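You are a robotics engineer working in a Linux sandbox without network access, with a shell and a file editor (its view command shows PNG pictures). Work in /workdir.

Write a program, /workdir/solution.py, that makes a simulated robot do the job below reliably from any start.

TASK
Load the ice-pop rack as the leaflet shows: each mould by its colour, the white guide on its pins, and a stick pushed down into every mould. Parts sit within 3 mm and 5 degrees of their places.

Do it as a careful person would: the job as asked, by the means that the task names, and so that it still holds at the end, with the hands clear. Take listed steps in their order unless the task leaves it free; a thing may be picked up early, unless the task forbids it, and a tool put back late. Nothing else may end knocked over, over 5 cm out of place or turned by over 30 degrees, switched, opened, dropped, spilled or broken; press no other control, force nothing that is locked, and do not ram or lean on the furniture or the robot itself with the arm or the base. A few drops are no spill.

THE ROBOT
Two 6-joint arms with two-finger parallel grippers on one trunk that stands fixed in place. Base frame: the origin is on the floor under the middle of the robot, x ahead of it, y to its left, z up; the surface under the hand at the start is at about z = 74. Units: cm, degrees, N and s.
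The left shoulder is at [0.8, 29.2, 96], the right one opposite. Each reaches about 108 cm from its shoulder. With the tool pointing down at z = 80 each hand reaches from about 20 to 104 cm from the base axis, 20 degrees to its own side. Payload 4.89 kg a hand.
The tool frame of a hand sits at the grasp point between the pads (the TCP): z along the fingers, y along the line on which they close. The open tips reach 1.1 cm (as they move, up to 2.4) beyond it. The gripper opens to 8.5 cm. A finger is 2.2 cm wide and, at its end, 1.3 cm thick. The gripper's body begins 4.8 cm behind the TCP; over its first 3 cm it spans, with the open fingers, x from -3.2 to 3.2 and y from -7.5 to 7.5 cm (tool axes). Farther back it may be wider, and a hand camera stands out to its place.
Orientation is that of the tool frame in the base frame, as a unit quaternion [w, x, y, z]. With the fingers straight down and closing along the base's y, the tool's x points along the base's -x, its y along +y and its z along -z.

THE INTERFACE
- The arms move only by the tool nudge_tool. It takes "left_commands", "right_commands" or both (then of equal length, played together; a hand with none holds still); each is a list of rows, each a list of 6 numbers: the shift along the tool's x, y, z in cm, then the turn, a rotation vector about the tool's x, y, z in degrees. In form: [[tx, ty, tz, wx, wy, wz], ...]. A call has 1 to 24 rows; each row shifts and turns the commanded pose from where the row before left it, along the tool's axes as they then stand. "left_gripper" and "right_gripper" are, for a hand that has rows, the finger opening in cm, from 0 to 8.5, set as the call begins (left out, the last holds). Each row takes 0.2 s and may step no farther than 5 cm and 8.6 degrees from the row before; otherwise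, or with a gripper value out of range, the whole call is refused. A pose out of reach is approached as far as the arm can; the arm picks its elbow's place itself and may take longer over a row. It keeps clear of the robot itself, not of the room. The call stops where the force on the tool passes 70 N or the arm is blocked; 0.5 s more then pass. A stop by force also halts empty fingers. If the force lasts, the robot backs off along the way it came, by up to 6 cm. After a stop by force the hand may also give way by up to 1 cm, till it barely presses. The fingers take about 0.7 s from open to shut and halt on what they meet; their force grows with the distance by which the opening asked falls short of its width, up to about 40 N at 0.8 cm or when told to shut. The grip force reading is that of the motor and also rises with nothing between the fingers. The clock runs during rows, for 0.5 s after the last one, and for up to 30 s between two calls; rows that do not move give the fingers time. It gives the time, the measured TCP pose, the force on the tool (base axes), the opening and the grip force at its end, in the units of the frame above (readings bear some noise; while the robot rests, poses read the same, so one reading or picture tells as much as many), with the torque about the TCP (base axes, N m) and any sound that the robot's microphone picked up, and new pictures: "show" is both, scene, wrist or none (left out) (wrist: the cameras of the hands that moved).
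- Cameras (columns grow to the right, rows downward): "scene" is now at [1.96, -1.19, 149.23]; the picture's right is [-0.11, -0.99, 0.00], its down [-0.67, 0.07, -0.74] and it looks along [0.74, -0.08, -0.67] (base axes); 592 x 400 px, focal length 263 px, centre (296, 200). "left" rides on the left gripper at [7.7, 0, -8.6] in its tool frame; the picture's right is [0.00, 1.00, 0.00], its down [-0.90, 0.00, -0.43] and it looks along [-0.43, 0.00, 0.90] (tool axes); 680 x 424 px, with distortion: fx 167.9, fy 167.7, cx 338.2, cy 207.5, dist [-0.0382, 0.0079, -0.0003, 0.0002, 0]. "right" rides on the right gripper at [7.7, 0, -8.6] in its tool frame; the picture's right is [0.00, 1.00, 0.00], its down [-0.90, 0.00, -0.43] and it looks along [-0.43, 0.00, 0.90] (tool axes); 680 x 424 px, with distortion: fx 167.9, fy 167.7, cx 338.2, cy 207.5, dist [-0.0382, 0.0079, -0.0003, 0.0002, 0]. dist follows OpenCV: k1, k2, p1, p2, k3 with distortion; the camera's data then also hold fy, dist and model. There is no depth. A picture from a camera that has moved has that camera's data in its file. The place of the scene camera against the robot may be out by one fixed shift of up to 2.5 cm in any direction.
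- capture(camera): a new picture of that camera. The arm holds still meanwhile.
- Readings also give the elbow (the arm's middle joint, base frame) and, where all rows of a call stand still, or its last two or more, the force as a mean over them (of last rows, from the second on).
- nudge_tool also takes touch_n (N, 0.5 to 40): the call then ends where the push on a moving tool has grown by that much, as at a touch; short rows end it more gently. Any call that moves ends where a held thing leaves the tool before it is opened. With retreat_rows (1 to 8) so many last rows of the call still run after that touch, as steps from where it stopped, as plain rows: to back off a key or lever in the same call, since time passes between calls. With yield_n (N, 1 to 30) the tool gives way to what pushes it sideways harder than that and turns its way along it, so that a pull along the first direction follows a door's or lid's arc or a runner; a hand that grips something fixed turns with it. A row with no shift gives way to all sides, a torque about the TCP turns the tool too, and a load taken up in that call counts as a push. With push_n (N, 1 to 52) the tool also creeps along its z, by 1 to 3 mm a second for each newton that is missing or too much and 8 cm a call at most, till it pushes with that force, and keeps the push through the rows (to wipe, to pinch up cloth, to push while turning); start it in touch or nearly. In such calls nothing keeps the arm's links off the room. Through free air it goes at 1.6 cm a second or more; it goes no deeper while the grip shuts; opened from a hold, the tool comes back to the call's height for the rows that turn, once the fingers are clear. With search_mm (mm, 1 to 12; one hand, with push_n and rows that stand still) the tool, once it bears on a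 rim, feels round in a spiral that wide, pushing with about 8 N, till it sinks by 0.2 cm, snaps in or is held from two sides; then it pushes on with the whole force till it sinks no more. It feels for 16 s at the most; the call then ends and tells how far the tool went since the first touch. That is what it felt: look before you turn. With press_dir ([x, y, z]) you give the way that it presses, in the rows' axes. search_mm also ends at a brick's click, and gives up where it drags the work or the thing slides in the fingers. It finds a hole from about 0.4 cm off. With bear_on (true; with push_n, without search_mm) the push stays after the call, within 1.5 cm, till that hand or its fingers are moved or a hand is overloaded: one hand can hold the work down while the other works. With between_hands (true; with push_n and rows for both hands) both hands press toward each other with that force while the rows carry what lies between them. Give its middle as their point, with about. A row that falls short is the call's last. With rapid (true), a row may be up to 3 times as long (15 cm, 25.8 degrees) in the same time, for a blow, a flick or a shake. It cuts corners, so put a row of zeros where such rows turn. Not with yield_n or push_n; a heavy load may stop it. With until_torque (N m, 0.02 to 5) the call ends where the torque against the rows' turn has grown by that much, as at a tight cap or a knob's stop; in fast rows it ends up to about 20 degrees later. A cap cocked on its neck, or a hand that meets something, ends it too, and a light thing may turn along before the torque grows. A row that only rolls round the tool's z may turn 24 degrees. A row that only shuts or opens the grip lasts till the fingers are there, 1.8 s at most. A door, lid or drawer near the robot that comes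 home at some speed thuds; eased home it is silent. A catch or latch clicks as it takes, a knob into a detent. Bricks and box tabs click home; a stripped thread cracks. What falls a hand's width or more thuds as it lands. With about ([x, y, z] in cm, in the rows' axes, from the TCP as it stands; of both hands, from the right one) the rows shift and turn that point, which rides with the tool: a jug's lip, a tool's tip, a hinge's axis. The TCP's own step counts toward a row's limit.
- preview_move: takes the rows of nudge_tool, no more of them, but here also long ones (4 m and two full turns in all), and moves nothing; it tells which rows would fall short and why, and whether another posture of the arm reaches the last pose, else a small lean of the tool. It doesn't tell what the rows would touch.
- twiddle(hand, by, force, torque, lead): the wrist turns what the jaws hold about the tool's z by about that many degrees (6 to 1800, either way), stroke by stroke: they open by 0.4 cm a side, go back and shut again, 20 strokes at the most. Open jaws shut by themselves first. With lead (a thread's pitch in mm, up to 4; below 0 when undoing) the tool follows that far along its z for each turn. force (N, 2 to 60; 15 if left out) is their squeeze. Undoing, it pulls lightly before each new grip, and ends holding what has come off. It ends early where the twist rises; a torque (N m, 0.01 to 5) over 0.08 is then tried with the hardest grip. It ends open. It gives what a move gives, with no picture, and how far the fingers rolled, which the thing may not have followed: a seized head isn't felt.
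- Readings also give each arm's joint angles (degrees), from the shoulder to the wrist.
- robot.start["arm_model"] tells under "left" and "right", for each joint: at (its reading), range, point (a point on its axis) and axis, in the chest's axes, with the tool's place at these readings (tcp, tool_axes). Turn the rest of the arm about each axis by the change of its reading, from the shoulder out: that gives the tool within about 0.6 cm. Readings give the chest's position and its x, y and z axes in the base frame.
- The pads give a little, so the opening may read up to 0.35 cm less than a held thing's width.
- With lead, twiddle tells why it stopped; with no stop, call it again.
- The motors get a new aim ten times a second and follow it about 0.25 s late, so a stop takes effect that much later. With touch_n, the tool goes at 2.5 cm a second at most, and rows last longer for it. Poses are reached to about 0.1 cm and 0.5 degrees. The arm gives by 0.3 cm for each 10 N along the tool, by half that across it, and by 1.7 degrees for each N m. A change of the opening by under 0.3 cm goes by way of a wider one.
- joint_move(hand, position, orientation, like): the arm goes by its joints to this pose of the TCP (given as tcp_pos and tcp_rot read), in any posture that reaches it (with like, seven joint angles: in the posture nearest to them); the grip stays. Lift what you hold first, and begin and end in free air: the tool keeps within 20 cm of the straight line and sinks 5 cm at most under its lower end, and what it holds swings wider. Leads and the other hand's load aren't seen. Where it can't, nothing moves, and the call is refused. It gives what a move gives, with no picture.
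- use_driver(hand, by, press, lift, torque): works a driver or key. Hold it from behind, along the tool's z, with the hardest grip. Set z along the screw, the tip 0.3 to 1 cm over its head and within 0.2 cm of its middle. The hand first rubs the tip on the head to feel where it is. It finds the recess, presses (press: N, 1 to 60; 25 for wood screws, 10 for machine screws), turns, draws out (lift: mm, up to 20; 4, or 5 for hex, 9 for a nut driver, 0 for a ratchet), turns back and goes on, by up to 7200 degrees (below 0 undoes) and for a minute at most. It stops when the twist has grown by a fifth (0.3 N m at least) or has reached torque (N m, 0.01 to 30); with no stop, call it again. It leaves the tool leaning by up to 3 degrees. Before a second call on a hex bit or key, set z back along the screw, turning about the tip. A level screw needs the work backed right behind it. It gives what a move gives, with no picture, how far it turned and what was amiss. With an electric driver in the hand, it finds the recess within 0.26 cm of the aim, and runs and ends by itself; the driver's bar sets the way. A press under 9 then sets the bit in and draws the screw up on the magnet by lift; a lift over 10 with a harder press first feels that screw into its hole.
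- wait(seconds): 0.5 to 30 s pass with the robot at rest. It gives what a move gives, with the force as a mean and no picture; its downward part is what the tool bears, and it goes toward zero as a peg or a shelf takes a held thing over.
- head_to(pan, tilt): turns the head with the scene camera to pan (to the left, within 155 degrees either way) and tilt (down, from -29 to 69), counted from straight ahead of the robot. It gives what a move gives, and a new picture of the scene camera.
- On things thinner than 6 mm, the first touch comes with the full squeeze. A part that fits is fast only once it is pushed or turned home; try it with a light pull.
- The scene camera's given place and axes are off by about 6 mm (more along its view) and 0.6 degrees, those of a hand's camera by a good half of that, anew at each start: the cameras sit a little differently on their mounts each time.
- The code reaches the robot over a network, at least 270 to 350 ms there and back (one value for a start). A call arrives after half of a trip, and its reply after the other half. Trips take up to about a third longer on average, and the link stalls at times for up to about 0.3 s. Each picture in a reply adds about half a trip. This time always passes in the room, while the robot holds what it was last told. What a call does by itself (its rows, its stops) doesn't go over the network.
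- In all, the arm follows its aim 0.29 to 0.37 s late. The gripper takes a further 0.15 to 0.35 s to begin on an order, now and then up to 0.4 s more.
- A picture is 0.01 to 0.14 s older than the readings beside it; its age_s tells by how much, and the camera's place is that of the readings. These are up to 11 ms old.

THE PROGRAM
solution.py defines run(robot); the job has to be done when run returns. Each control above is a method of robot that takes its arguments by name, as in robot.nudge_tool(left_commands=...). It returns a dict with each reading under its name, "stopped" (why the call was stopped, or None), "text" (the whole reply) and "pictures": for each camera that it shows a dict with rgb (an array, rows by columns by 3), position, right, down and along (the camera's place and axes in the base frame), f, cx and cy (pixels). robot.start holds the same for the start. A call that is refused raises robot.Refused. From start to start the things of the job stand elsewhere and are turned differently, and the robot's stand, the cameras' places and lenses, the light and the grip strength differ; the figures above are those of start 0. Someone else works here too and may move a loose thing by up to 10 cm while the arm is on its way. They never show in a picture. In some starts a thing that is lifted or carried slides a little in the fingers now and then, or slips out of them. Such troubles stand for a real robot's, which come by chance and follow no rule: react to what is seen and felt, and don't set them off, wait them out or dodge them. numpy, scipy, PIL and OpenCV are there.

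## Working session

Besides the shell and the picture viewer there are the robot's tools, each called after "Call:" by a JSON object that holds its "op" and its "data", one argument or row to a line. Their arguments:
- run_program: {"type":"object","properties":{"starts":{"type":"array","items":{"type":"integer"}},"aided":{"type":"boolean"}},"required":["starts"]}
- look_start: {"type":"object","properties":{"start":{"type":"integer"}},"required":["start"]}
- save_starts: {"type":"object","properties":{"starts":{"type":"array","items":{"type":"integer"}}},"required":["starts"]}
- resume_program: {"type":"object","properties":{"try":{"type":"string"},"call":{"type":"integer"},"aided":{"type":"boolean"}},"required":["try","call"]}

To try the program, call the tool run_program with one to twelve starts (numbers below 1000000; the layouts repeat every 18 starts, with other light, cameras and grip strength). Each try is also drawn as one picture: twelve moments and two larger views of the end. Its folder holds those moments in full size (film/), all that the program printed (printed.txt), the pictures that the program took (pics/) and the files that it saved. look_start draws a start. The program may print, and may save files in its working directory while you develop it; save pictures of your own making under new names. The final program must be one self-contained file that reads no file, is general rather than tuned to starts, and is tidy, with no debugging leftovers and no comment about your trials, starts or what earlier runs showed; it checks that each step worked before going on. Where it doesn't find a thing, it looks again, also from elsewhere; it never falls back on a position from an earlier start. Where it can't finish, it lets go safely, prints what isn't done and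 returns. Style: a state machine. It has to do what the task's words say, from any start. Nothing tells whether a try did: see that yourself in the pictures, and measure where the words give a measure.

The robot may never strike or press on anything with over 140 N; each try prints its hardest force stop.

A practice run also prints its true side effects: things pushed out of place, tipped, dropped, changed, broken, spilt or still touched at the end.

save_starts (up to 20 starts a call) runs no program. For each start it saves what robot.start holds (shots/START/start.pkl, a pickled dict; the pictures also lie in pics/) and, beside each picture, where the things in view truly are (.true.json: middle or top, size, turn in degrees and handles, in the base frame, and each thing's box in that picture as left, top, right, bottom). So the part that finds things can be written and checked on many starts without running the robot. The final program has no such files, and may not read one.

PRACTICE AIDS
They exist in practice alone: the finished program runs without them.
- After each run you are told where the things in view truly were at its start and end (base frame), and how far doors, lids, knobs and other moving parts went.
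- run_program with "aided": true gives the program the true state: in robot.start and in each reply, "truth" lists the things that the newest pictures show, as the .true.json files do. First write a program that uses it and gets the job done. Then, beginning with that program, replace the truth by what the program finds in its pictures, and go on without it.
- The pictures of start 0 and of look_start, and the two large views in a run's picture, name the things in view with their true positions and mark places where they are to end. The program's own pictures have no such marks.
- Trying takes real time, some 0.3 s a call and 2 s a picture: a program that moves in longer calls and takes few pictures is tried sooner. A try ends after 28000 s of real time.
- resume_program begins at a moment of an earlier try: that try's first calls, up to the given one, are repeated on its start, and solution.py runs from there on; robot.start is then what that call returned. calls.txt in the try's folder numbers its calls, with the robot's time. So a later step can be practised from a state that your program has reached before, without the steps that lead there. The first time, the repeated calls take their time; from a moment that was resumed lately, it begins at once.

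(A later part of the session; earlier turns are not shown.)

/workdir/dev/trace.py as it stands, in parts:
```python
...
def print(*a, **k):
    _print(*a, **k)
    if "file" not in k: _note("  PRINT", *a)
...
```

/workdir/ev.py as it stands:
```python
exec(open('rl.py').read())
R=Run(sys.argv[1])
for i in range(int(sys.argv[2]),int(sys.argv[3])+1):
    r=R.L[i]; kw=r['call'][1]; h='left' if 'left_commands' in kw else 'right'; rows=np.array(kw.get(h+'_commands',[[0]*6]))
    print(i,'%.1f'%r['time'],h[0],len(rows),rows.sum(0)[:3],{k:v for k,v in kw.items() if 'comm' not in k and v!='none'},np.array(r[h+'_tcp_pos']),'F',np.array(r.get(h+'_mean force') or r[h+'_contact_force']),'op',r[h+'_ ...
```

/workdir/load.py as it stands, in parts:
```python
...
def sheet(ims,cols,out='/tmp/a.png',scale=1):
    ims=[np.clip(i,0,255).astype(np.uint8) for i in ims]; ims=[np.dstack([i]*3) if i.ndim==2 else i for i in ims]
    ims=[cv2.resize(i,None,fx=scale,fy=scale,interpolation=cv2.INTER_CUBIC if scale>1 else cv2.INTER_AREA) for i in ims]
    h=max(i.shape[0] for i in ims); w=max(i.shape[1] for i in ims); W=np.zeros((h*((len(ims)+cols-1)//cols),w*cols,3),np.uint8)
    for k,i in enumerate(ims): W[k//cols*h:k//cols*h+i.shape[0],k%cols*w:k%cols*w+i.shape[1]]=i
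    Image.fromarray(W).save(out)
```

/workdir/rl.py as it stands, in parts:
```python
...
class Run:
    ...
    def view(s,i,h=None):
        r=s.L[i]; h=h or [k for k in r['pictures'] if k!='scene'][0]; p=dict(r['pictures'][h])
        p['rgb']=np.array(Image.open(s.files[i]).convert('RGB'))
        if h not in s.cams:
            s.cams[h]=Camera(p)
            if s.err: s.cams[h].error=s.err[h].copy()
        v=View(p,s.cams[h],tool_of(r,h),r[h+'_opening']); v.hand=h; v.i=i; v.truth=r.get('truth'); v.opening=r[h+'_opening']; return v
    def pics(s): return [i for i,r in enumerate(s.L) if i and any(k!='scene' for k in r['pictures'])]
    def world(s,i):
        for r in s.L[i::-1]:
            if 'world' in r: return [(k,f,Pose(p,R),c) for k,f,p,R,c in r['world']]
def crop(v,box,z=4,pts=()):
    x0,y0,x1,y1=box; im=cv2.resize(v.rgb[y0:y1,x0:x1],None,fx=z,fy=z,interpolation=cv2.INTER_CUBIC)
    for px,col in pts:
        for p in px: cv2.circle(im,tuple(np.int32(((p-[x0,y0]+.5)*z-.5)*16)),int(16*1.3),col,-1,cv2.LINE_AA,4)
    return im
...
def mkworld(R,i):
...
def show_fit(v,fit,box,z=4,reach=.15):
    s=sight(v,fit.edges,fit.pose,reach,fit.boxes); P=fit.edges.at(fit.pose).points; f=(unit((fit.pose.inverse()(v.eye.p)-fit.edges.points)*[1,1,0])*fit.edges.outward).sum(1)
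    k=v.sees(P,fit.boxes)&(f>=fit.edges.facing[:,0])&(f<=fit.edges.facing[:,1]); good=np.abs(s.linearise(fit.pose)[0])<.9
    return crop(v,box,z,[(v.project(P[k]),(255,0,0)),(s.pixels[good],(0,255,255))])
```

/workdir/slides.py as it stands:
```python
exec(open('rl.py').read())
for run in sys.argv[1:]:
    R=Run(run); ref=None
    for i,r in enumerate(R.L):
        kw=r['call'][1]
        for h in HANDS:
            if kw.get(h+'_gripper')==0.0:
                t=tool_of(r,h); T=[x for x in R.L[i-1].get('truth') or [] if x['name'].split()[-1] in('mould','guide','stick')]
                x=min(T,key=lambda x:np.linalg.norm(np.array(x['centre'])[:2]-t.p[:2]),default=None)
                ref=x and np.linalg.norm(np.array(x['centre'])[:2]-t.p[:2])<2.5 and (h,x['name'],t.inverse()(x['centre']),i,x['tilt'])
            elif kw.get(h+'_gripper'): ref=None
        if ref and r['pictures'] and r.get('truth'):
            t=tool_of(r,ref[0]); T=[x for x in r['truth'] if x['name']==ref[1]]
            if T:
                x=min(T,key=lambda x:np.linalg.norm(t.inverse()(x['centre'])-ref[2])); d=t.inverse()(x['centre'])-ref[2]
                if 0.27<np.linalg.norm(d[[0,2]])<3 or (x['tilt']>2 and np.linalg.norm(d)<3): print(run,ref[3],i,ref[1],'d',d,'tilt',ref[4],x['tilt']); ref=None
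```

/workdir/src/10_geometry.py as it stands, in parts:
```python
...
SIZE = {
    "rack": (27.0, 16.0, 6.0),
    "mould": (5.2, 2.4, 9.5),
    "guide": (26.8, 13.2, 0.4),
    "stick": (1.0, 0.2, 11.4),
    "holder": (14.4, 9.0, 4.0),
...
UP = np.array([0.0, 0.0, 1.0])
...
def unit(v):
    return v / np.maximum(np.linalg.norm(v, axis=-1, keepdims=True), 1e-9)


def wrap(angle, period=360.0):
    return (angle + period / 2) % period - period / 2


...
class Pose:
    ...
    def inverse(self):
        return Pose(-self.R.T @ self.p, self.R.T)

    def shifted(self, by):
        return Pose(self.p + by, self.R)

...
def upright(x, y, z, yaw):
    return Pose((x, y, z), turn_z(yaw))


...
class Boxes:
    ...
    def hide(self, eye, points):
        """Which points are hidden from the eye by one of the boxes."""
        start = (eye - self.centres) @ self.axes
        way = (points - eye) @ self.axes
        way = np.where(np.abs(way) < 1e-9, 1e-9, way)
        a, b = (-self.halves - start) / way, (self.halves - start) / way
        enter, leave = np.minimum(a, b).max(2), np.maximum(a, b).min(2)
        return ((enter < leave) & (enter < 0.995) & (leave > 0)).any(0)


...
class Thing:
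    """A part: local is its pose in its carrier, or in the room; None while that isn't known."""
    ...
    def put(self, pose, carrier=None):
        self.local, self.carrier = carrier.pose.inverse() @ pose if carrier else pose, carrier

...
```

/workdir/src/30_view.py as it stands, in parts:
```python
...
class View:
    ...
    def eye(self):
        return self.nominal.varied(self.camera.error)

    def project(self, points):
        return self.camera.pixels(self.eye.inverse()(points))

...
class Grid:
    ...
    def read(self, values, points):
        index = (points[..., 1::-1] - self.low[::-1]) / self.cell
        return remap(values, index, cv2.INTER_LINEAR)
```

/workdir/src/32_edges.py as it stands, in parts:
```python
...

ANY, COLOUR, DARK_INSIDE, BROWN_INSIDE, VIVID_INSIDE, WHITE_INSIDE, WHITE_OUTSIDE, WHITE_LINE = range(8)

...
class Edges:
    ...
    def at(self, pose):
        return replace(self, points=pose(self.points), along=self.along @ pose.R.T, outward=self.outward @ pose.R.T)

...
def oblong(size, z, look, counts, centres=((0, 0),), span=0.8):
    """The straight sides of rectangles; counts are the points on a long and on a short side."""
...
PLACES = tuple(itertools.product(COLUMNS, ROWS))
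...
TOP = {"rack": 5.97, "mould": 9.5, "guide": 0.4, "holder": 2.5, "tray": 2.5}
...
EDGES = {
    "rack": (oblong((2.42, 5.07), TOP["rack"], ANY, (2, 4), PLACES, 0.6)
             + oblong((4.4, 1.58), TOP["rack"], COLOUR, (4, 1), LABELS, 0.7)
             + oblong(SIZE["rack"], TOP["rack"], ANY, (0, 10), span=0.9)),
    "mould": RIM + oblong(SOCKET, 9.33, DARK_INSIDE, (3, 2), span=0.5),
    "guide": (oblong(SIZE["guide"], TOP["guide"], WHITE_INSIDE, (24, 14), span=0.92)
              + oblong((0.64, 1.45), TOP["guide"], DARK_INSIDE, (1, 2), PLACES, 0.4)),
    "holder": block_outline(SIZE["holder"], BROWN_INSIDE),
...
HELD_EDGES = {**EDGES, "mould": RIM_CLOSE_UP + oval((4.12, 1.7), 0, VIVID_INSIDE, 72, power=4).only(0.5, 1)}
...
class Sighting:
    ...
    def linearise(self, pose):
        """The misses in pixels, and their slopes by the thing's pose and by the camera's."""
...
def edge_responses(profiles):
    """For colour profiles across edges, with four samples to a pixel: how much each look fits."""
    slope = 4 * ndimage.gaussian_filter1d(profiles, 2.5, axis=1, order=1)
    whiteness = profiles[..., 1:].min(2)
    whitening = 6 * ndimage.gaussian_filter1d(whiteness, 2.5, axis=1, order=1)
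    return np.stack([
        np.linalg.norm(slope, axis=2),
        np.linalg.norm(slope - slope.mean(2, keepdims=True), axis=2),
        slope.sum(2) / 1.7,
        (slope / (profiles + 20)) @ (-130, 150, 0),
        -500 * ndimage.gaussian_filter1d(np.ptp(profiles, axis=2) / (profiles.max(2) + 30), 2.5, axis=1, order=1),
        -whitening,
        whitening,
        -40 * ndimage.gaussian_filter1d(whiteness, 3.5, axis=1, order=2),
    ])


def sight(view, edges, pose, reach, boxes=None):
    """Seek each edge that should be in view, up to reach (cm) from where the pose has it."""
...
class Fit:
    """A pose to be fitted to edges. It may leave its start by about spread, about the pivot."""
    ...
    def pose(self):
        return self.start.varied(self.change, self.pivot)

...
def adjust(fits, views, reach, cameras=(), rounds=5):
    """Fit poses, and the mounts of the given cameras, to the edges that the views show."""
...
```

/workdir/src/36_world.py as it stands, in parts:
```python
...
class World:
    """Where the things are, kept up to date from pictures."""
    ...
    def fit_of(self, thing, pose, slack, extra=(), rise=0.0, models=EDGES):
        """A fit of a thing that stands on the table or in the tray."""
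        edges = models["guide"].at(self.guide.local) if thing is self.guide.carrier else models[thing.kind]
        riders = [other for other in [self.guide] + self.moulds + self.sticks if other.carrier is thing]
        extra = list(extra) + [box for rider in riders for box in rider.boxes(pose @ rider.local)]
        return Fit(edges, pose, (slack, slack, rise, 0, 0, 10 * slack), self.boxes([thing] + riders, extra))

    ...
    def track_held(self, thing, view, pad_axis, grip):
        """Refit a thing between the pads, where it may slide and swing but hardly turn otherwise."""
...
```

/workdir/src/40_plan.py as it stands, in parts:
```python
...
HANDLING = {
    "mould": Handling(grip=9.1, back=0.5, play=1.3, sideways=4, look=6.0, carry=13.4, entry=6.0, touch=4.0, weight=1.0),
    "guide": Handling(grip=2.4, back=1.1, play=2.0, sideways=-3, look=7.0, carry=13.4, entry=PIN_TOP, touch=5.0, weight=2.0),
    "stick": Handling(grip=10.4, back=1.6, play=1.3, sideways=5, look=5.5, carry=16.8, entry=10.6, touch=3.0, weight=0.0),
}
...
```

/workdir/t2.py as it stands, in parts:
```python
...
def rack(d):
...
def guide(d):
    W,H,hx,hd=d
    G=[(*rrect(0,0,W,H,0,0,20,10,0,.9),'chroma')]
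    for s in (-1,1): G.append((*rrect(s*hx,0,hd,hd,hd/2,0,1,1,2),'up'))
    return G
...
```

```bash
cd /workdir && python3 ev.py 011_start9 171 181 | cut -c1-150; grep "^\[1\(6[5-9]\|7[0-9]\|8[0-3]\) " runs/011_start9/trace.txt | cut -c1-220; python3 ev.py 012_start17 55 59| cut -c1-150; grep "^\[\(5[2-9]\|6[0-6]\) " runs/012_start17/trace.txt | cut -c1-220
```

```text
171 486.9 l 11 [0.87 0.   4.92] {'touch_n': 4.0} [63.16 31.11 83.37] F [ 0.9 -0.2  0.8] op 3.67 0.1  []
172 488.4 l 3 [0. 0. 0.] {'show': 'wrist'} [63.15 31.11 83.38] F [ 0.17 -0.26 -0.2 ] op 3.67 0.1  []
173 490.7 l 4 [0. 0. 0.] {'left_gripper': 0.0} [63.15 31.11 83.38] F [0.08 0.1  0.08] op 2.36 34.9  []
174 493.3 l 8 [-0.22 -0.   -1.27] {} [63.18 31.23 84.65] F [-0.2  -0.11 -0.87] op 2.36 35.0  []
175 496.9 l 13 [ -2.12  -0.   -12.1 ] {} [62.99 31.12 96.96] F [ 0.03 -0.08 -0.67] op 2.36 35.0  []
176 501.1 l 16 [  5.6  -57.5   -0.85] {'show': 'wrist'} [ 61.6  -26.75  96.93] F [ 0.   -0.59 -0.7 ] op 2.36 34.9  []
177 506.4 l 1 [-0.33 -0.02 -2.25] {} [ 61.5  -26.73  99.02] F [-0.6  0.5 -1. ] op 2.36 35.2  []
178 508.8 l 7 [ 1.12 -0.02  6.1 ] {'show': 'wrist'} [ 61.44 -26.72  92.98] F [-0.01  0.03 -1.22] op 2.36 34.3  []
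179 510.6 l 3 [ 0.07 -0.01  0.32] {} [ 61.43 -26.72  92.64] F [-0.19  0.16 -0.91] op 2.36 34.2  []
180 516.3 l 24 [ 1.   -0.02  5.65] {'touch_n': 4.0} [ 61.27 -26.76  86.95] F [-0.6  0.1 -1.1] op 2.36 34.5  []
181 518.5 l 6 [ 0.13 -0.    0.74] {'touch_n': 4.0} [ 61.29 -26.65  86.51] F [ 0.  -0.3 -0.1] op 2.36 34.7 stopped in row 6 (left hand): the force on t
[165 469]   press True 0.67->0.67 [-0.2  0.2  3.4] [-0.5  0.3  5.4]
[165 469] INSERT -> RELEASE cpu 0.2 
[167 474]   stands hibiscus mould True 1.00/63 d[-0.28 -0.01  0.19  0.1   1.08  0.34] err [ 0.01  0.04 -0.05] lean 0.0/0 dyaw -0.3
[167 474] RELEASE -> CHOOSE cpu 0.1 
[167 474] CHOOSE -> APPROACH cpu 1.7 pineapple mould at [63.49 31.08 73.91] left w2.4 tilt 10 yaw 10 cost 1.8 final True goal [-8.25  3.4   0.7 ]
[168 480]   track pineapple mould True 1.00/63 d[-0.02  0.03 -0.   -0.    0.    0.58] err [-0.04 -0.09 -0.04] lean 0.0/0 dyaw 0.6
[169 482]   track pineapple mould True 0.90/63 d[-0.04  0.04  0.    0.   -0.   -1.22] err [-0.08 -0.06 -0.04] lean 0.0/0 dyaw -0.6
[169 482] APPROACH -> GRASP cpu 0.1 
[175 497] GRASP -> CARRY cpu 0.0 
[176 501] CARRY -> INSERT cpu 0.1 
[176 501]   track_held pineapple mould True 0.29/51 d[-0.42  0.11  0.36  0.04 -0.64 -0.34] 0.96/57 d[ 0.84 -0.02 -1.17 -0.23  4.38 -0.08] err [-0.19 -0.02  0.  ] lean 0.4/1 dyaw 0.7 local [ 1.72 -0.06 11.66]
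[176 501]   track rack True 0.98/96 d[-0.03 -0.04 -0.   -0.    0.    0.03] err [ 0.05 -0.08 -0.  ] lean 0.0/0 dyaw -0.3
[178 509]   track_held pineapple mould True 0.91/58 d[ 0.08 -0.01 -0.07  0.07 -0.37  0.03] err [-0.02 -0.04 -0.02] lean 0.6/1 dyaw 0.7 local [ 1.6  -0.06 11.76]
[178 509]   track rack True 0.97/78 d[ 0.01  0.01 -0.   -0.    0.    0.02] err [ 0.05 -0.07 -0.  ] lean 0.0/0 dyaw -0.2
[183 522]   press True 0.66->0.65 [-0.1 -0.4  3. ] [ 0.1 -0.   5.3]
[183 522] INSERT -> RELEASE cpu 4.1 
55 178.9 l 3 [0. 0. 0.] {'show': 'wrist'} [69.94 24.28 83.7 ] F [0.15 0.   0.1 ] op 3.68 0.0  []
56 181.3 l 4 [0. 0. 0.] {'left_gripper': 0.0} [69.96 24.27 83.71] F [-0.25 -0.17  0.26] op 2.33 43.0  []
57 183.9 l 8 [-0.19 -0.   -1.09] {} [69.96 24.24 84.76] F [-0.02 -0.09 -0.87] op 2.33 42.9  []
58 187.6 l 13 [ -2.14  -0.01 -12.04] {} [70.04 24.33 97.02] F [ 0.1   0.04 -0.51] op 2.33 43.1  []
59 190.9 l 11 [  0.08 -35.34  -0.13] {'show': 'wrist'} [ 80.75 -10.14  97.21] F [-0.13 -0.62 -0.59] op 2.33 42.7  []
[52 172]   track lime mould True 0.95/63 d[ 0.    0.03  0.   -0.   -0.   -0.31] err [-0.01  0.06  0.02] lean 0.0/0 dyaw -0.8
[52 172] APPROACH -> GRASP cpu 0.1 
[58 188] GRASP -> CARRY cpu 0.0 
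[59 191] CARRY -> INSERT cpu 0.0 
[59 191]   track_held lime mould True 0.72/46 d[ 0.28 -0.01 -0.06  0.17  0.45 -0.15] err [ 0.23 -0.06 -0.63] lean 0.8/1 dyaw -0.4 local [1.33 0.02 9.7 ]
[59 191]   track rack True 0.99/161 d[-0.01  0.   -0.   -0.   -0.   -0.03] err [-0.04 -0.01 -0.  ] lean 0.0/0 dyaw -0.1
[61 195]   track_held lime mould True 0.73/45 d[ 0.08 -0.   -0.02 -0.03 -0.12 -0.11] err [ 0.36 -0.05 -0.64] lean 0.1/1 dyaw -0.1 local [1.24 0.01 9.74]
[61 195]   track rack True 0.98/154 d[ 0.02 -0.02 -0.   -0.   -0.    0.01] err [-0.02  0.01 -0.  ] lean 0.0/0 dyaw -0.1
```

```bash
cd /workdir
cat > t22.py <<'E'
exec(open('rl.py').read())
RUNS=['011_start%d'%k for k in (0,1,7,9,10,11)]+['012_start%d'%k for k in (2,3,4,5,6,8,12,13,14,15,16,17)]
def held_cases(R,kind):
    """(local pose assumed at the grasp, grasp, picture indices while held)"""
    import re
    out=[]; T=open(R.path+'/trace.txt').read().splitlines()
    for n,l in enumerate(T):
        if 'GRASP -> CARRY' in l:
            i=int(re.match(r'\[(\d+)',l)[1]); a=int(re.match(r'\[(\d+)',[x for x in T[:n] if 'APPROACH -> GRASP' in x][-1])[1])
            k,f,p,c=[w for w in R.world(i) if w[3]=='gripper'][0]
            if k!=kind: continue
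            h=R.view(a).hand; local=R.view(a).tool.inverse()@p; e=next((m for m in range(n+1,len(T)) if ' -> ' in T[m] and 'CARRY -> INSERT' not in T[m]),n)
            js=[int(re.match(r'\[(\d+)',x)[1]) for x in T[n:e] if 'track_held' in x]
            out.append((local,f,js,a))
    return out
if __name__=='__main__':
  kind=sys.argv[1]; bad=0; n=0; t0=time.time(); E=[]
  for run in RUNS:
    R=Run(run)
    for local,f,js,a in held_cases(R,kind):
        g=Thing('gripper'); m=Thing(kind,local,g,f)
        for j in js[:2]:
            v=R.view(j); g.put(v.tool); w=World(); r=w.track_held(m,v,np.round(local.inverse().R[:,1]),HANDLING[kind].grip)
            c=m.pose(UP*(4.75 if kind=='mould' else 1.7)); t=min([t for t in v.truth if t['name'].endswith(kind)],key=lambda t:np.linalg.norm(c-t['centre'])); e=c-t['centre']; n+=1; E.append(e)
            dy=wrap(m.pose.yaw-t['yaw'],90)
            if not r or abs(e).max()>.25 or abs(m.pose.lean-t['tilt'])>1.6 or abs(dy)>1.5: print(run,j,f,r,e,'%.1f'%m.pose.lean,t['tilt'],'%.1f'%dy)
  print(n,np.std(E,0),np.mean(E,0),time.time()-t0)
E
python3 t22.py mould; python3 t22.py guide
```

```text
011_start9 76 lime True [ 0.14 -0.04 -0.56] 1.3 0 -0.3
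011_start9 78 lime True [ 0.19 -0.1  -0.66] 0.2 1 -0.3
012_start17 59 lime True [ 0.23 -0.06 -0.63] 0.8 1 -0.4
012_start17 61 lime True [ 0.36 -0.05 -0.64] 0.1 1 -0.1
012_start17 83 lime True [ 0.2  -0.08 -0.6 ] 1.2 0 -0.2
012_start17 85 lime True [ 0.29 -0.01 -0.62] 0.4 2 -0.3
288 [0.08 0.07 0.1 ] [-0.02  0.01 -0.07] 41.459431171417236
011_start10 185  True [-0.27 -0.02  0.17] 0.4 0 0.2
011_start10 187  True [-0.27 -0.03  0.19] 0.4 0 0.2
012_start3 25  False [ 0.05 -0.04 -0.  ] 0.1 0 7.0
012_start3 27  False [ 0.06 -0.05  0.03] 0.1 0 7.0
012_start14 193  False [-0.04  0.03 -0.08] 0.4 1 -6.6
012_start14 195  False [-0.04  0.01  0.01] 0.1 0 -6.3
36 [0.08 0.06 0.06] [-0.03  0.02  0.13] 17.309319972991943
```

```bash
cd /workdir && cat > t23.py <<'E'
exec(open('t22.py').read().split("if __name__")[0])
ims=[]
for run,jj in (('012_start17',59),('011_start9',76),('011_start9',176)):
    R=Run(run)
    for local,f,js,a in held_cases(R,'mould'):
        if jj in js:
            v=R.view(jj); p=v.tool@local; t=min([t for t in v.truth if 'mould' in t['name']],key=lambda t:np.linalg.norm(p(4.75*UP)-t['centre']))
            for q in (p,p.shifted(t['centre']-p(4.75*UP))):
                fit=Fit(HELD_EDGES['mould'],q,(.5,.1,.5,.7,4,.7),pivot=9.1*UP); adjust([fit],[v],.3,rounds=3); print(run,fit.support,fit.sought,fit.change)
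                ims.append(show_fit(v,fit,(290,170,390,320),4))
sheet(ims[::2]+ims[1::2],3)
E
python3 t23.py
```

```text
012_start17 0.7333333333333333 45 [ 0.28 -0.01 -0.06  0.17  0.45 -0.15]
012_start17 1.0 43 [-0.17 -0.02 -0.07  0.07 -0.98 -0.18]
011_start9 0.6739130434782609 46 [ 0.21 -0.06  0.16  0.3   1.52 -0.09]
011_start9 1.0 42 [-0.08 -0.02  0.01  0.19  0.42 -0.13]
011_start9 0.29411764705882354 51 [-0.42  0.11  0.35  0.04 -0.67 -0.33]
011_start9 0.9649122807017544 57 [-0.14 -0.01 -0.02 -0.22  0.43 -0.05]
```

View /tmp/a.png

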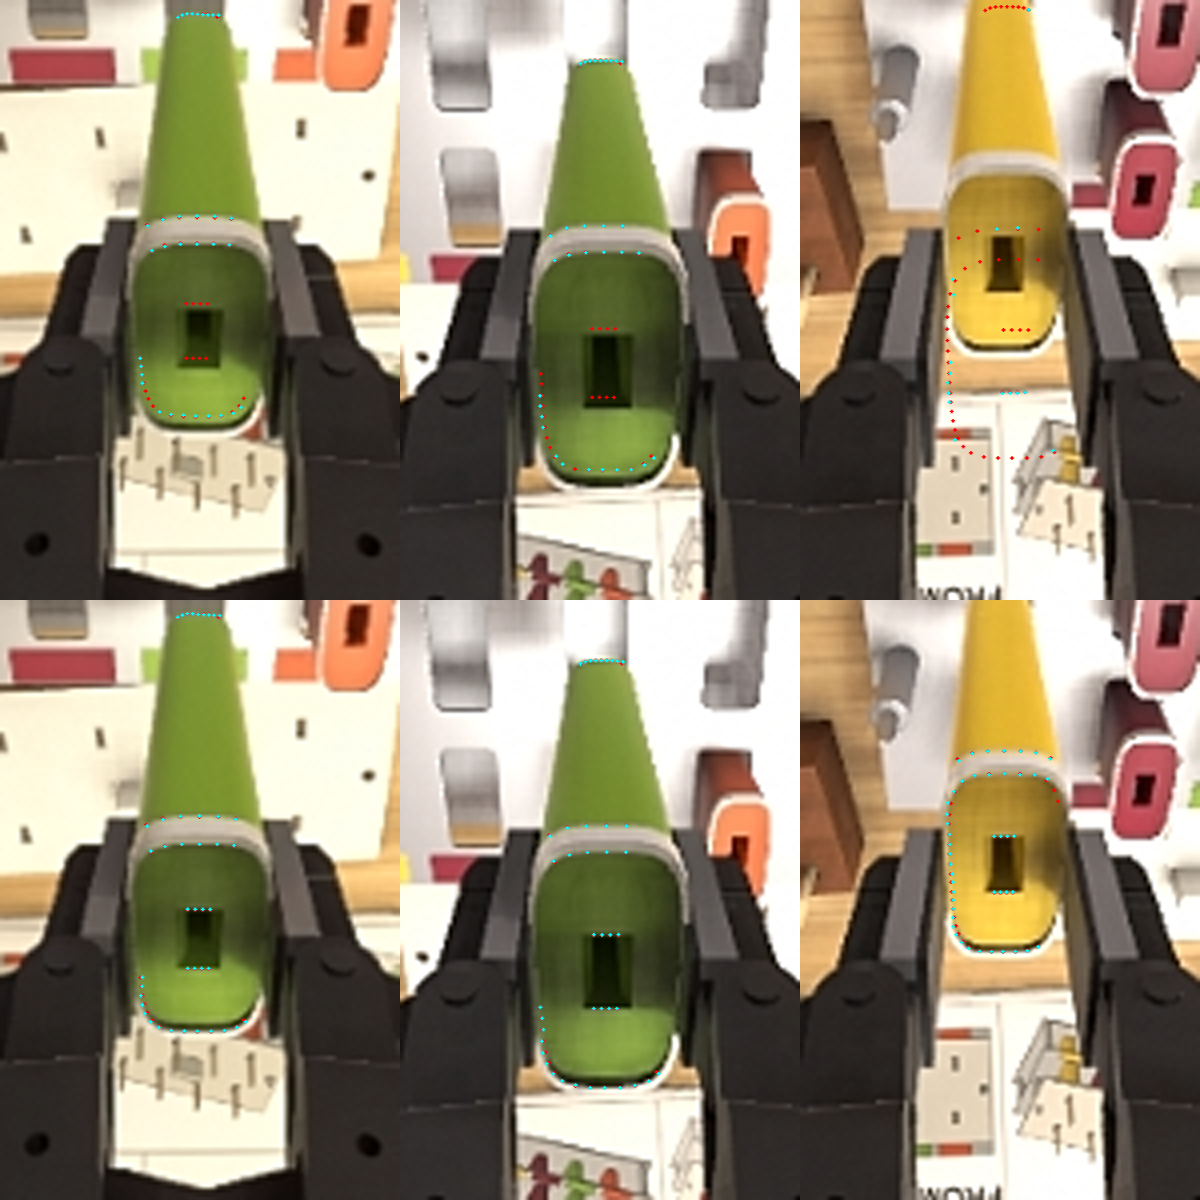

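```bash
cd /workdir && cat > t24.py <<'E'
exec(open('t22.py').read().split("if __name__")[0])
ims=[]
for run,j in (('012_start13',193),('012_start4',304),('012_start15',335),('012_start5',None)):
    R=Run(run); C=held_cases(R,'stick'); j=j or C[2][2][1]
    v=R.view(j); w=mkworld(R,j); rk=[t for t in v.truth if 'pop rack' in t['name']]; g=[t for t in v.truth if t['name'].endswith('guide')][0]
    fit=w.fit_of(w.rack,w.rack.pose,.5); adjust([fit],[v],.6); print(run,fit.support,fit.sought,fit.pose.p-g['centre'],fit.pose.yaw,g['yaw'],g['centre'],rk and rk[0]['centre'],R.err['right'])
    P=v.project(fit.edges.at(fit.pose).points); c=P.mean(0).astype(int); x0=max(0,c[0]-110); y0=max(0,c[1]-100)
    ims.append(show_fit(v,fit,(x0,y0,x0+220,y0+190),3))
sheet(ims,2)
E
python3 t24.py
```

```text
012_start13 0.6854838709677419 124 [  0.04   0.21 -11.9 ] 84.15709939467546 -96.0 [66.3, -21.0, 85.9] [66.3, -21.1, 79.9] [ 0.47  0.    0.49  0.25 -0.17  0.11]
012_start4 0.7659574468085106 94 [  0.02  -0.09 -11.9 ] 91.26079570682529 91.0 [75.6, -13.3, 85.9] [75.5, -13.2, 79.9] [-0.29 -0.14 -0.21  0.28 -0.21 -0.14]
012_start15 0.6631578947368421 95 [  0.04   0.28 -11.9 ] 86.88351794761624 87.0 [73.0, -13.7, 85.9] [73.0, -13.6, 79.9] [-0.22  0.22 -0.43  0.15  0.24  0.09]
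012_start5 0.7416666666666667 120 [  0.02  -0.04 -11.9 ] 86.34800445620179 -94.0 [70.9, -12.0, 85.9] [70.9, -11.9, 79.9] [ 0.09  0.04  0.57  0.21 -0.49  0.14]
```

View /tmp/a.png

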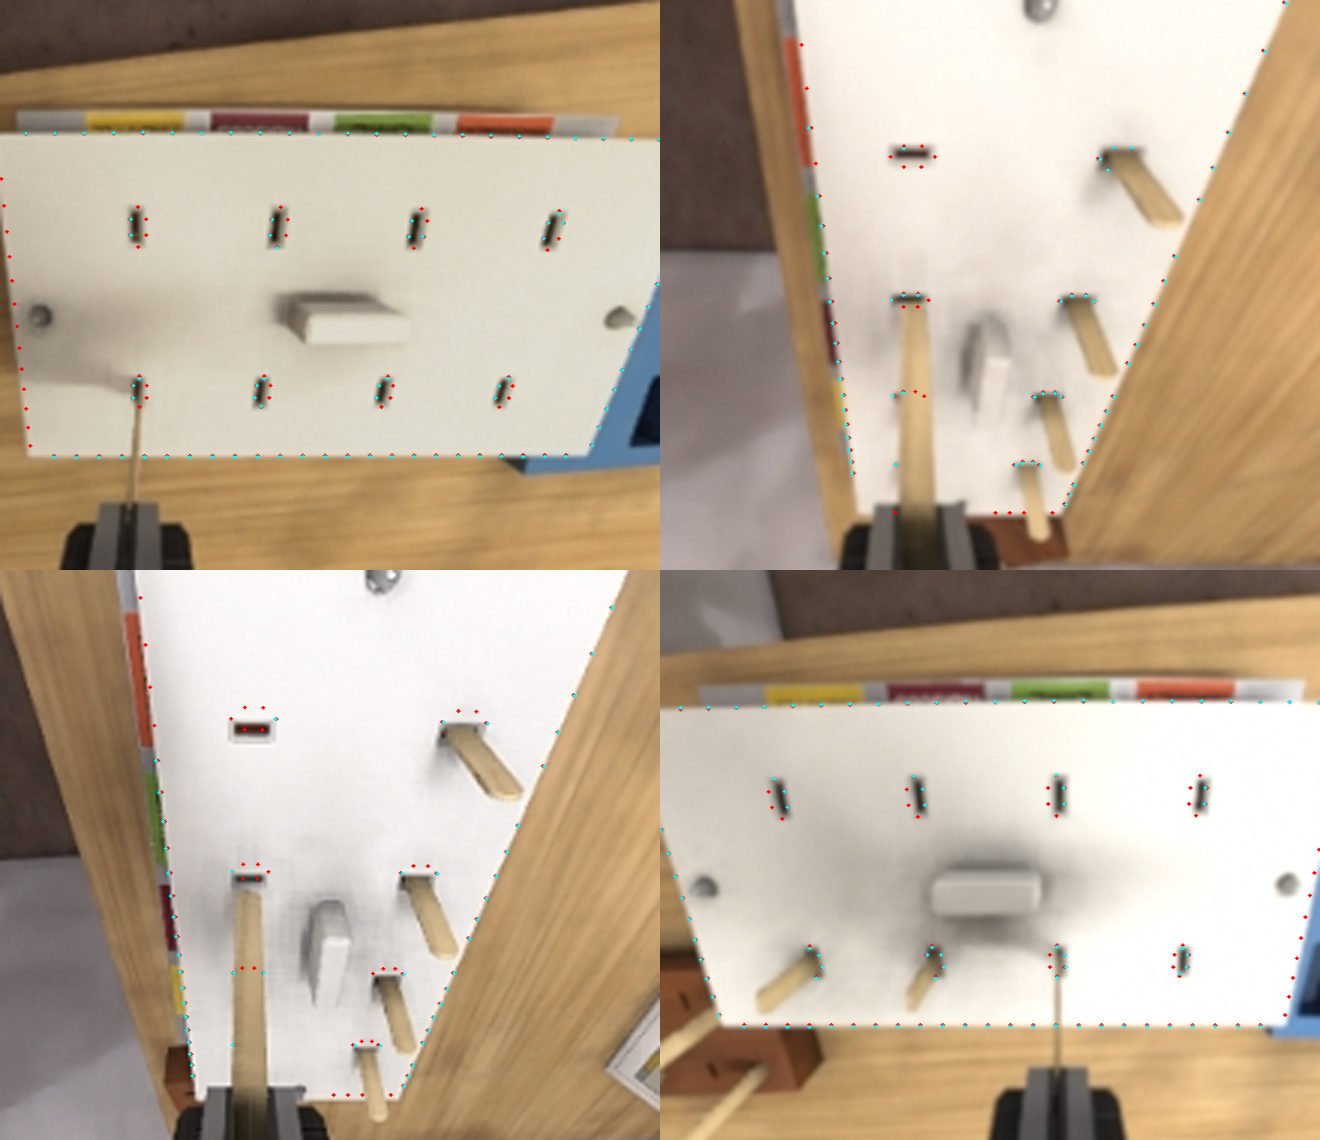

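```bash
cd /workdir && cat > t25.py <<'E'
exec(open('t22.py').read().split("if __name__")[0])
R=Run('012_start12'); print([t for t in R.L[83]['truth'] if t['tilt']>5], R.pics()[-4:])
sheet([R.view(i).rgb for i in R.pics()[-3:-1]],2)
E
python3 t25.py; python3 - <<'E'
import os; os.chdir('/workdir')
p='src/32_edges.py'; s=open(p).read()
s=s.replace("WHITE_OUTSIDE, WHITE_LINE = range(8)","WHITE_OUTSIDE, WHITE_LINE, DARK_LINE = range(9)")
s=s.replace("""        -40 * ndimage.gaussian_filter1d(whiteness, 3.5, axis=1, order=2),
""","""        -40 * ndimage.gaussian_filter1d(whiteness, 3.5, axis=1, order=2),
        40 * ndimage.gaussian_filter1d(profiles.mean(2), 4.5, axis=1, order=2),
""")
s=s.replace("""              + oblong((0.64, 1.45), TOP["guide"], DARK_INSIDE, (1, 2), PLACES, 0.4)),""","""              + oblong((0, 1.15), 0.2, DARK_INSIDE, (1, 0), PLACES) + oblong((0, 1.15), 0.2, DARK_LINE, (0, 2), PLACES, 0.4)),""")
open(p,'w').write(s)
E
cat > t26.py <<'E'
exec(open('t22.py').read().split("if __name__")[0])
E_=EDGES['guide']; G={}; out=[]
for run in RUNS:
    R=Run(run); C=held_cases(R,'stick'); es=[]
    for local,f,js,a in C:
      for j in js[:2]:
        v=R.view(j); w=mkworld(R,j); g=[t for t in v.truth if t['name'].endswith('guide')]
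        if not g: continue
        g=g[0]; fit=w.fit_of(w.rack,w.rack.pose,.5); adjust([fit],[v],.6); es.append([*(fit.pose.p-g['centre'])[:2],fit.support])
        s=sight(v,fit.edges,fit.pose,.3,fit.boxes); m,bp,_=s.linearise(fit.pose); eye=fit.pose.inverse()(v.eye.p)
        for p,mm,b in zip(s.points,m,bp):
            k=np.argmin(np.linalg.norm(fit.edges.points-p,axis=1)); o=fit.edges.outward[k]
            G.setdefault((int(fit.edges.looks[k]),'long' if abs(o[1])>.5 else 'end','near' if (eye-p)@o>0 else 'far'),[]).append(-mm/(b[:3]@o) if fit.edges.looks[k]!=DARK_LINE else -mm/(b[:3]@o))
    if es: es=np.array(es); print(run,es.mean(0),es.std(0)[:2],'%.2f'%es[:,2].min())
for k in sorted(G): print(k,len(G[k]),np.percentile(G[k],[20,50,80]).round(3))
E
python3 t26.py
```

```text
[{'name': 'lime mould', 'centre': [62.8, 5.0, 78.3], 'size': [2.4, 5.2, 9.5], 'yaw': 153.0, 'tilt': 89, 'foot_top_z': [77.0, 79.6]}] [76, 83, 84, 85]
011_start0 [ 0.02 -0.07  0.93] [0.05 0.05] 0.77
011_start1 [-0.02  0.09  0.91] [0.04 0.09] 0.70
011_start7 [ 0.06 -0.    0.92] [0.03 0.07] 0.76
011_start9 [-0.05 -0.07  0.96] [0.04 0.04] 0.82
011_start10 [ 0.02 -0.04  0.74] [0.04 0.09] 0.50
011_start11 [0.01 0.08 0.9 ] [0.03 0.04] 0.68
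012_start2 [-0.02  0.05  0.9 ] [0.02 0.06] 0.82
012_start3 [0.08 0.09 0.81] [0.03 0.07] 0.44
012_start4 [-0.02 -0.02  0.84] [0.03 0.17] 0.58
012_start5 [0.06 0.06 0.86] [0.04 0.06] 0.76
012_start6 [-0.04  0.03  0.93] [0.04 0.07] 0.82
012_start8 [0.03 0.02 0.91] [0.03 0.04] 0.74
012_start13 [-0.03  0.08  0.91] [0.03 0.06] 0.78
012_start15 [-0.03  0.    0.94] [0.05 0.11] 0.81
012_start16 [-0.03  0.06  0.98] [0.04 0.03] 0.82
(5, 'end', 'far') 5234 [0.01 0.07 0.15]
(5, 'end', 'near') 276 [-0.02  0.    0.02]
(5, 'long', 'far') 8757 [0.02 0.05 0.09]
(5, 'long', 'near') 1288 [-0.01  0.01  0.04]
```

View /tmp/a.png

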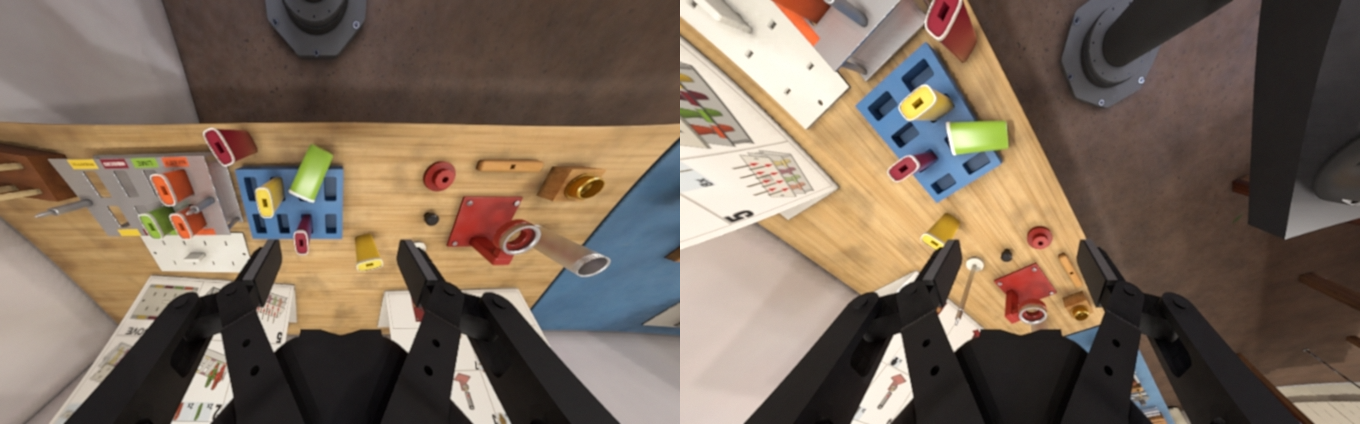

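```bash
cd /workdir && python3 - <<'E'
p='src/10_geometry.py'; s=open(p).read()
s=s.replace("""        return ((enter < leave) & (enter < 0.995) & (leave > 0)).any(0)""","""        return ((enter < leave) & (enter < 1 - 0.35 / np.linalg.norm(way, axis=2)) & (leave > 0)).any(0)""")
open(p,'w').write(s)
p='src/32_edges.py'; s=open(p).read()
s=s.replace("""(oblong(SIZE["guide"], TOP["guide"], WHITE_INSIDE, (24, 14), span=0.92)""","""(oblong((26.9, 13.3), TOP["guide"], WHITE_INSIDE, (24, 14), span=0.92)""")
open(p,'w').write(s)
E
python3 t26.py
```

```text
011_start0 [ 0.04 -0.07  0.93] [0.03 0.06] 0.76
011_start1 [0.01 0.09 0.96] [0.03 0.04] 0.83
011_start7 [0.08 0.01 0.95] [0.04 0.06] 0.81
011_start9 [-0.04 -0.07  0.92] [0.03 0.05] 0.79
011_start10 [ 0.07 -0.01  0.86] [0.05 0.06] 0.44
011_start11 [0.05 0.07 0.97] [0.03 0.05] 0.87
012_start2 [-0.    0.07  0.95] [0.02 0.07] 0.81
012_start3 [0.09 0.09 0.86] [0.02 0.04] 0.64
012_start4 [-0.   -0.05  0.88] [0.02 0.08] 0.62
012_start5 [0.08 0.07 0.95] [0.03 0.06] 0.79
012_start6 [-0.04  0.04  0.91] [0.03 0.05] 0.70
012_start8 [0.06 0.03 0.98] [0.02 0.04] 0.96
012_start13 [-0.01  0.1   0.95] [0.04 0.08] 0.83
012_start15 [-0.02  0.    0.85] [0.05 0.05] 0.55
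012_start16 [-0.01  0.06  0.95] [0.03 0.03] 0.82
(2, 'long', 'far') 1587 [-0.    0.04  0.15]
(2, 'long', 'near') 1476 [-0.02  0.01  0.05]
(5, 'end', 'far') 5383 [0.01 0.04 0.08]
(5, 'end', 'near') 277 [-0.01  0.01  0.03]
(5, 'long', 'far') 8753 [-0.02  0.    0.02]
(5, 'long', 'near') 1285 [-0.01  0.01  0.03]
(8, 'end', 'far') 2452 [-0.02  0.03  0.08]
(8, 'end', 'near') 2818 [-0.07 -0.04  0.01]
```

```bash
cd /workdir && cat > src/35_sticks.py <<'E'

# -------------------------------------------------------------------------------- sticks

def tip_offset(view, pose, pad_axis, width):
    """How far the tip of a held stick shows from where its pose has it, across the line of sight.

    The stick has to stand against the white guide. None where the picture doesn't show it.
    """
    radius, step = (0.5 if width < 0.5 else 0.1), 0.04
    sight_line = unit(pose(radius * UP) - view.eye.p)
    side = pose.R @ pad_axis
    side = unit(side - sight_line * (side @ sight_line))
    up = np.cross(sight_line, side)
    up *= np.sign(up @ pose.R[:, 2])
    tip = pose(radius * UP) - radius * up
    ups, sides = np.arange(-2.0, 2.4, step), np.arange(-1.6, 1.6 + step / 2, step)
    pixels = view.project(tip + ups[:, None, None] * up + sides[:, None] * side)
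    colours, clear = view.colours(pixels), view.clear(pixels)
    tan = (colours[..., 1] - colours[..., 2]) * np.minimum(1, colours[..., 1] / 140) ** 2
    band, flank = max(3, round(width / step)), round((width / 2 + 0.25) / step)
    middle, beside = (ndimage.uniform_filter1d(tan, size, axis=1) for size in (band, 4))
    ridge = middle - np.maximum(np.roll(beside, flank, 1), np.roll(beside, -flank, 1))
    total = np.cumsum(ridge * clear, 0)
    body, beyond = ((np.roll(total, -n, 0) - total) / n for n in (round(0.9 / step), -round(0.5 / step)))
    ending = (np.roll(total, -8, 0) + np.roll(total, 8, 0) - 2 * total) / 8
    allowed = (np.abs(ups) < 1.45)[:, None] & (np.abs(sides) < 0.6)
    score = np.where(allowed, np.minimum(body, body - beyond) + 0.5 * ending, 0)
    i, j = np.unravel_index(score.argmax(), score.shape)
    return ((ups[i] + step / 2) * up + sides[j] * side, score[i, j], tip, up, side)
E
cat > t27.py <<'E'
exec(open('t22.py').read().split("if __name__")[0])
ims=[]; S={}
for run in RUNS:
    R=Run(run); C=held_cases(R,'stick'); o=[]
    for n,(local,f,js,a) in enumerate(C):
      for k,j in enumerate(js[:2]):
        v=R.view(j); p=v.tool@local; pad=np.round(local.inverse().R[:,1]); wd=1.0 if abs(pad[0])>.5 else .2
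        d,sc,tip,up,side=tip_offset(v,p,pad,wd); S.setdefault((wd,k),[]).append([d@up,d@side,sc])
        if k==int(sys.argv[1]): 
            o.append('%s%.2f,%.2f(%d)'%('E' if wd>.5 else 'F',d@up,d@side,sc))
            if n in(1,6) and len(ims)<30:
                c=v.project(tip[None])[0].astype(int); ims.append(crop(v,(c[0]-16,c[1]-16,c[0]+16,c[1]+22),5,[(v.project(tip[None]),(255,0,0)),(v.project((tip+d)[None]),(0,0,255))]))
    print(run[4:],' '.join(o))
for k in S: print(k,np.median(S[k],0),np.std(S[k],0))
sheet(ims,8)
E
python3 t27.py 1
```

```text
start0 F0.54,0.04(8) F0.42,-0.04(8) F0.58,0.08(6) F0.74,0.08(3) F0.46,0.04(7) F0.46,-0.04(8) E0.06,0.04(28) E0.06,0.00(26)
start1 F0.54,0.08(20) F0.62,0.08(27) F0.18,0.16(26) F0.06,0.12(26) E-0.02,0.08(37)
start7 F0.42,-0.16(4) F0.34,0.12(6) F0.46,0.16(6) F0.42,0.12(4) F0.62,-0.24(2) F0.30,-0.24(4) E0.14,0.16(19) E-0.30,0.48(3)
start9 F0.06,-0.12(6) F0.54,-0.08(12) F0.54,-0.08(14) F0.42,-0.08(14) E0.42,0.12(9) E1.38,0.32(7) E0.14,0.00(35) E0.58,0.12(11)
start10 F0.34,-0.04(9) F0.26,-0.04(6) F0.26,0.04(6) F0.50,0.00(6) F0.18,-0.04(10) F0.30,-0.04(10) F0.06,0.00(10) F0.02,-0.04(13)
start11 F0.42,0.12(10) F0.54,0.04(11) F0.22,0.04(17) F0.14,0.12(17) F0.38,0.08(12) F0.22,0.08(13) F0.18,0.04(15) F0.06,0.04(24)
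start2 F0.46,0.00(11) F0.50,0.00(12) F0.30,0.04(14) F0.54,0.08(11) F0.26,0.04(12) F0.50,0.08(9) E0.06,0.00(30) E0.42,0.04(15)
start3 F0.62,0.08(9) F0.42,0.12(10) F0.30,0.04(10) F-0.02,0.12(22) E-0.18,-0.04(9) E-0.18,-0.12(8) E0.66,-0.04(6) E0.50,0.00(8)
start4 F0.10,0.08(11) F0.30,0.04(8) F0.30,0.08(10) F-0.10,0.08(10) E-0.14,0.12(33) E0.26,0.12(11) E-0.02,0.04(35) E-0.02,0.00(28)
start5 F0.38,0.04(15) F0.74,0.04(15) F0.10,0.08(10) F0.74,0.00(8) F0.50,0.00(9) F0.22,0.04(9) E0.02,0.08(33) E0.42,0.04(12)
start6 F0.46,0.04(11) F0.38,0.00(15) F0.34,0.08(16) F0.30,0.04(15) E-0.02,0.04(34) E0.22,0.16(13) E-0.02,-0.08(31) E0.06,-0.04(29)
start8 F0.66,0.00(11) F0.34,0.04(11) F0.54,0.00(11) F0.34,0.00(16) F0.50,0.04(12) F0.42,0.00(11) F0.62,0.00(14) F0.38,0.04(11)
start12 
start13 F0.46,0.20(11) F0.50,0.04(11) F0.34,0.16(14) F0.42,0.08(14) F0.18,0.16(13) F0.10,0.12(9) E0.22,0.00(24) E1.46,0.40(5)
start14 
start15 F0.38,-0.12(7) F0.50,-0.12(11) F0.66,0.00(10) E-0.26,0.08(11) E0.14,0.12(8) E0.06,0.12(11) E0.02,0.00(33) E-0.26,0.12(9)
start16 F0.50,0.12(12) F0.34,0.12(7) F0.62,0.04(15) F0.70,0.08(9) F0.46,0.08(11) F0.50,0.08(12) E0.10,0.04(35) E0.06,0.08(30)
start17 
(0.2, 0) [-0.02  0.04  9.84] [0.46 0.17 5.14]
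(0.2, 1) [ 0.42  0.04 11.62] [0.19 0.08 4.83]
(1.0, 0) [-0.02  0.04 29.98] [0.49 0.06 8.76]
(1.0, 1) [ 0.06  0.04 17.63] [ 0.39  0.12 11.41]
```

View /tmp/a.png

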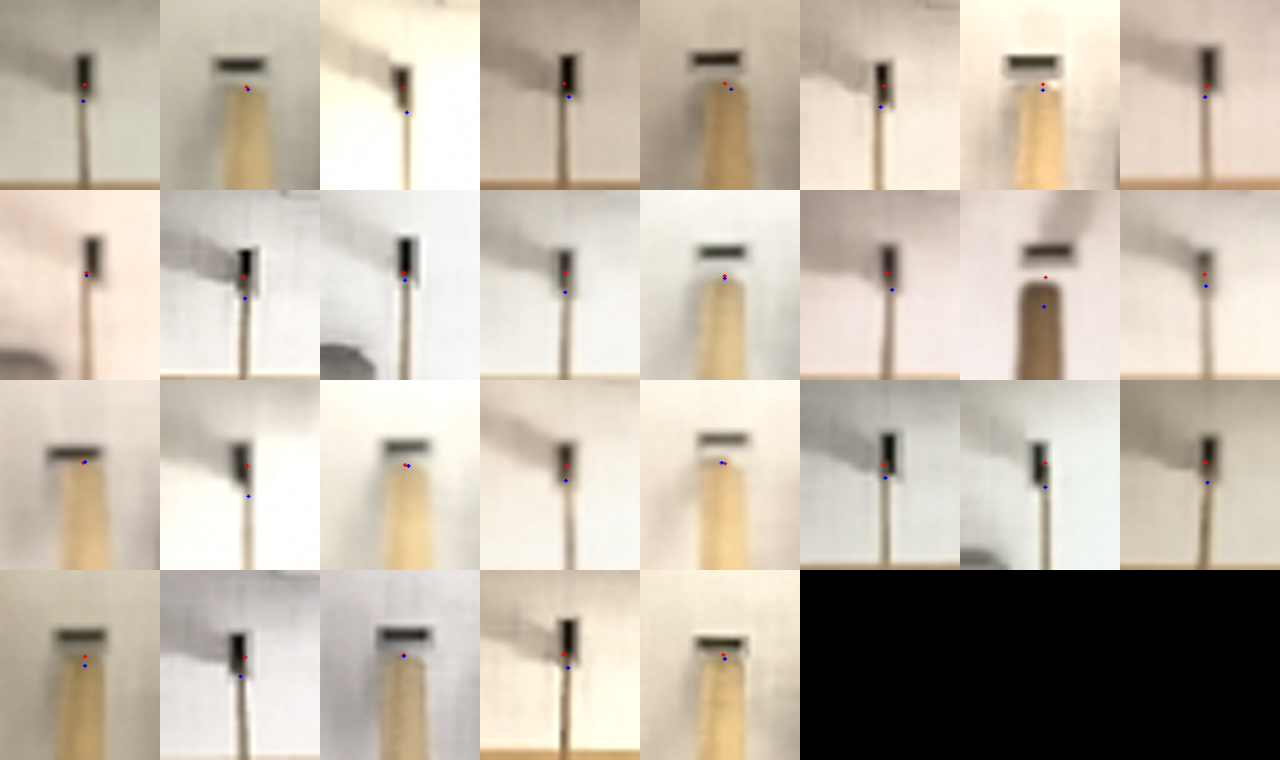

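```bash
cd /workdir && python3 - <<'E'
p='src/35_sticks.py'; s=open(p).read()
s=s.replace("tan = (colours[..., 1] - colours[..., 2]) * np.minimum(1, colours[..., 1] / 140) ** 2","tan = -100 * np.log(colours[..., 2] + 20)")
open(p,'w').write(s)
p='t27.py'; s=open(p).read()
s=s.replace("        d,sc,tip,up,side=","""        g=[t for t in v.truth if t['name'].endswith('guide')]
        if not g: continue
        gp=upright(*g[0]['centre'][:2],84.6,g[0]['yaw']); ray=p.p-v.eye.p; q=gp.inverse()(v.eye.p+ray*(84.6-v.eye.p[2])/ray[2])
        if k==0 and (abs(q[0])>12.2 or abs(q[1])>5.7): continue
        d,sc,tip,up,side=""").replace("n in(1,6)","n in(1,4,6)").replace("<30","<32")
open(p,'w').write(s)
E
python3 t27.py 0
```

```text
start0 F-0.02,-0.08(47) F-0.02,-0.04(50) F-0.02,-0.08(38) F-1.42,0.00(62) E0.06,0.08(27) E-0.06,0.00(49)
start1 F-1.42,0.00(55) F-1.42,0.04(44) E0.02,0.04(40)
start7 F-0.02,-0.04(50) F0.18,0.00(51) E0.10,0.08(42) E-0.06,-0.12(111)
start9 F-0.90,-0.48(53) E-0.26,0.04(99) E-0.14,0.08(97) E0.14,0.00(32) E-0.14,0.08(99)
start10 F-0.10,0.00(39) F1.42,0.04(34) F0.02,0.00(35) F-0.02,-0.04(54)
start11 F0.02,0.04(57) F0.54,0.00(53) F1.46,-0.12(56) F1.30,0.24(65)
start2 F0.02,0.08(38) F1.38,0.00(41) E0.10,-0.04(36) E0.14,0.08(89)
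start3 E0.06,-0.04(94) E0.06,-0.08(92) E0.14,-0.04(97)
start4 E-0.14,0.04(26) E-0.10,0.08(84) E0.06,-0.04(27) E0.02,0.00(44)
start5 F0.06,0.04(31) F-1.42,0.24(41) F-1.42,0.24(60) F1.46,0.00(44) E0.06,0.00(34) E0.10,-0.08(89)
start6 F0.06,0.04(35) F-1.42,-0.04(47) F-1.42,0.12(30) F0.02,0.04(31) E-0.06,-0.04(29) E-0.02,0.12(81) E0.10,-0.04(35) E0.10,0.04(42)
start8 F-1.42,-0.04(114) F-1.42,0.04(51) F0.02,0.00(41) F1.14,0.00(50) F-1.38,0.08(136) F0.10,0.04(53)
start12 
start13 F-0.06,0.04(55) F-0.14,0.12(52) F-0.02,0.04(53) F-0.14,0.16(57) F-0.10,0.16(62) E0.10,-0.08(36) E0.22,0.12(106)
start14 
start15 F-0.02,-0.12(69) F-0.10,-0.12(76) F-1.38,-0.32(185) E-0.18,0.08(105) E-0.14,0.04(103) E-0.14,0.08(100) E0.02,0.04(46)
start16 F-0.86,0.28(71) F-0.02,0.08(67) F-0.94,0.48(63) F-0.90,0.28(80) E0.10,0.12(31) E-0.02,0.00(67)
start17 
(0.2, 1) [ -0.62   0.04 141.34] [ 0.13  0.1  45.43]
(0.2, 0) [-0.02  0.04 53.65] [ 0.87  0.15 27.35]
(1.0, 0) [ 0.04  0.04 58.18] [ 0.11  0.06 30.55]
(1.0, 1) [-0.68  0.   95.26] [ 0.32  0.13 27.09]
```

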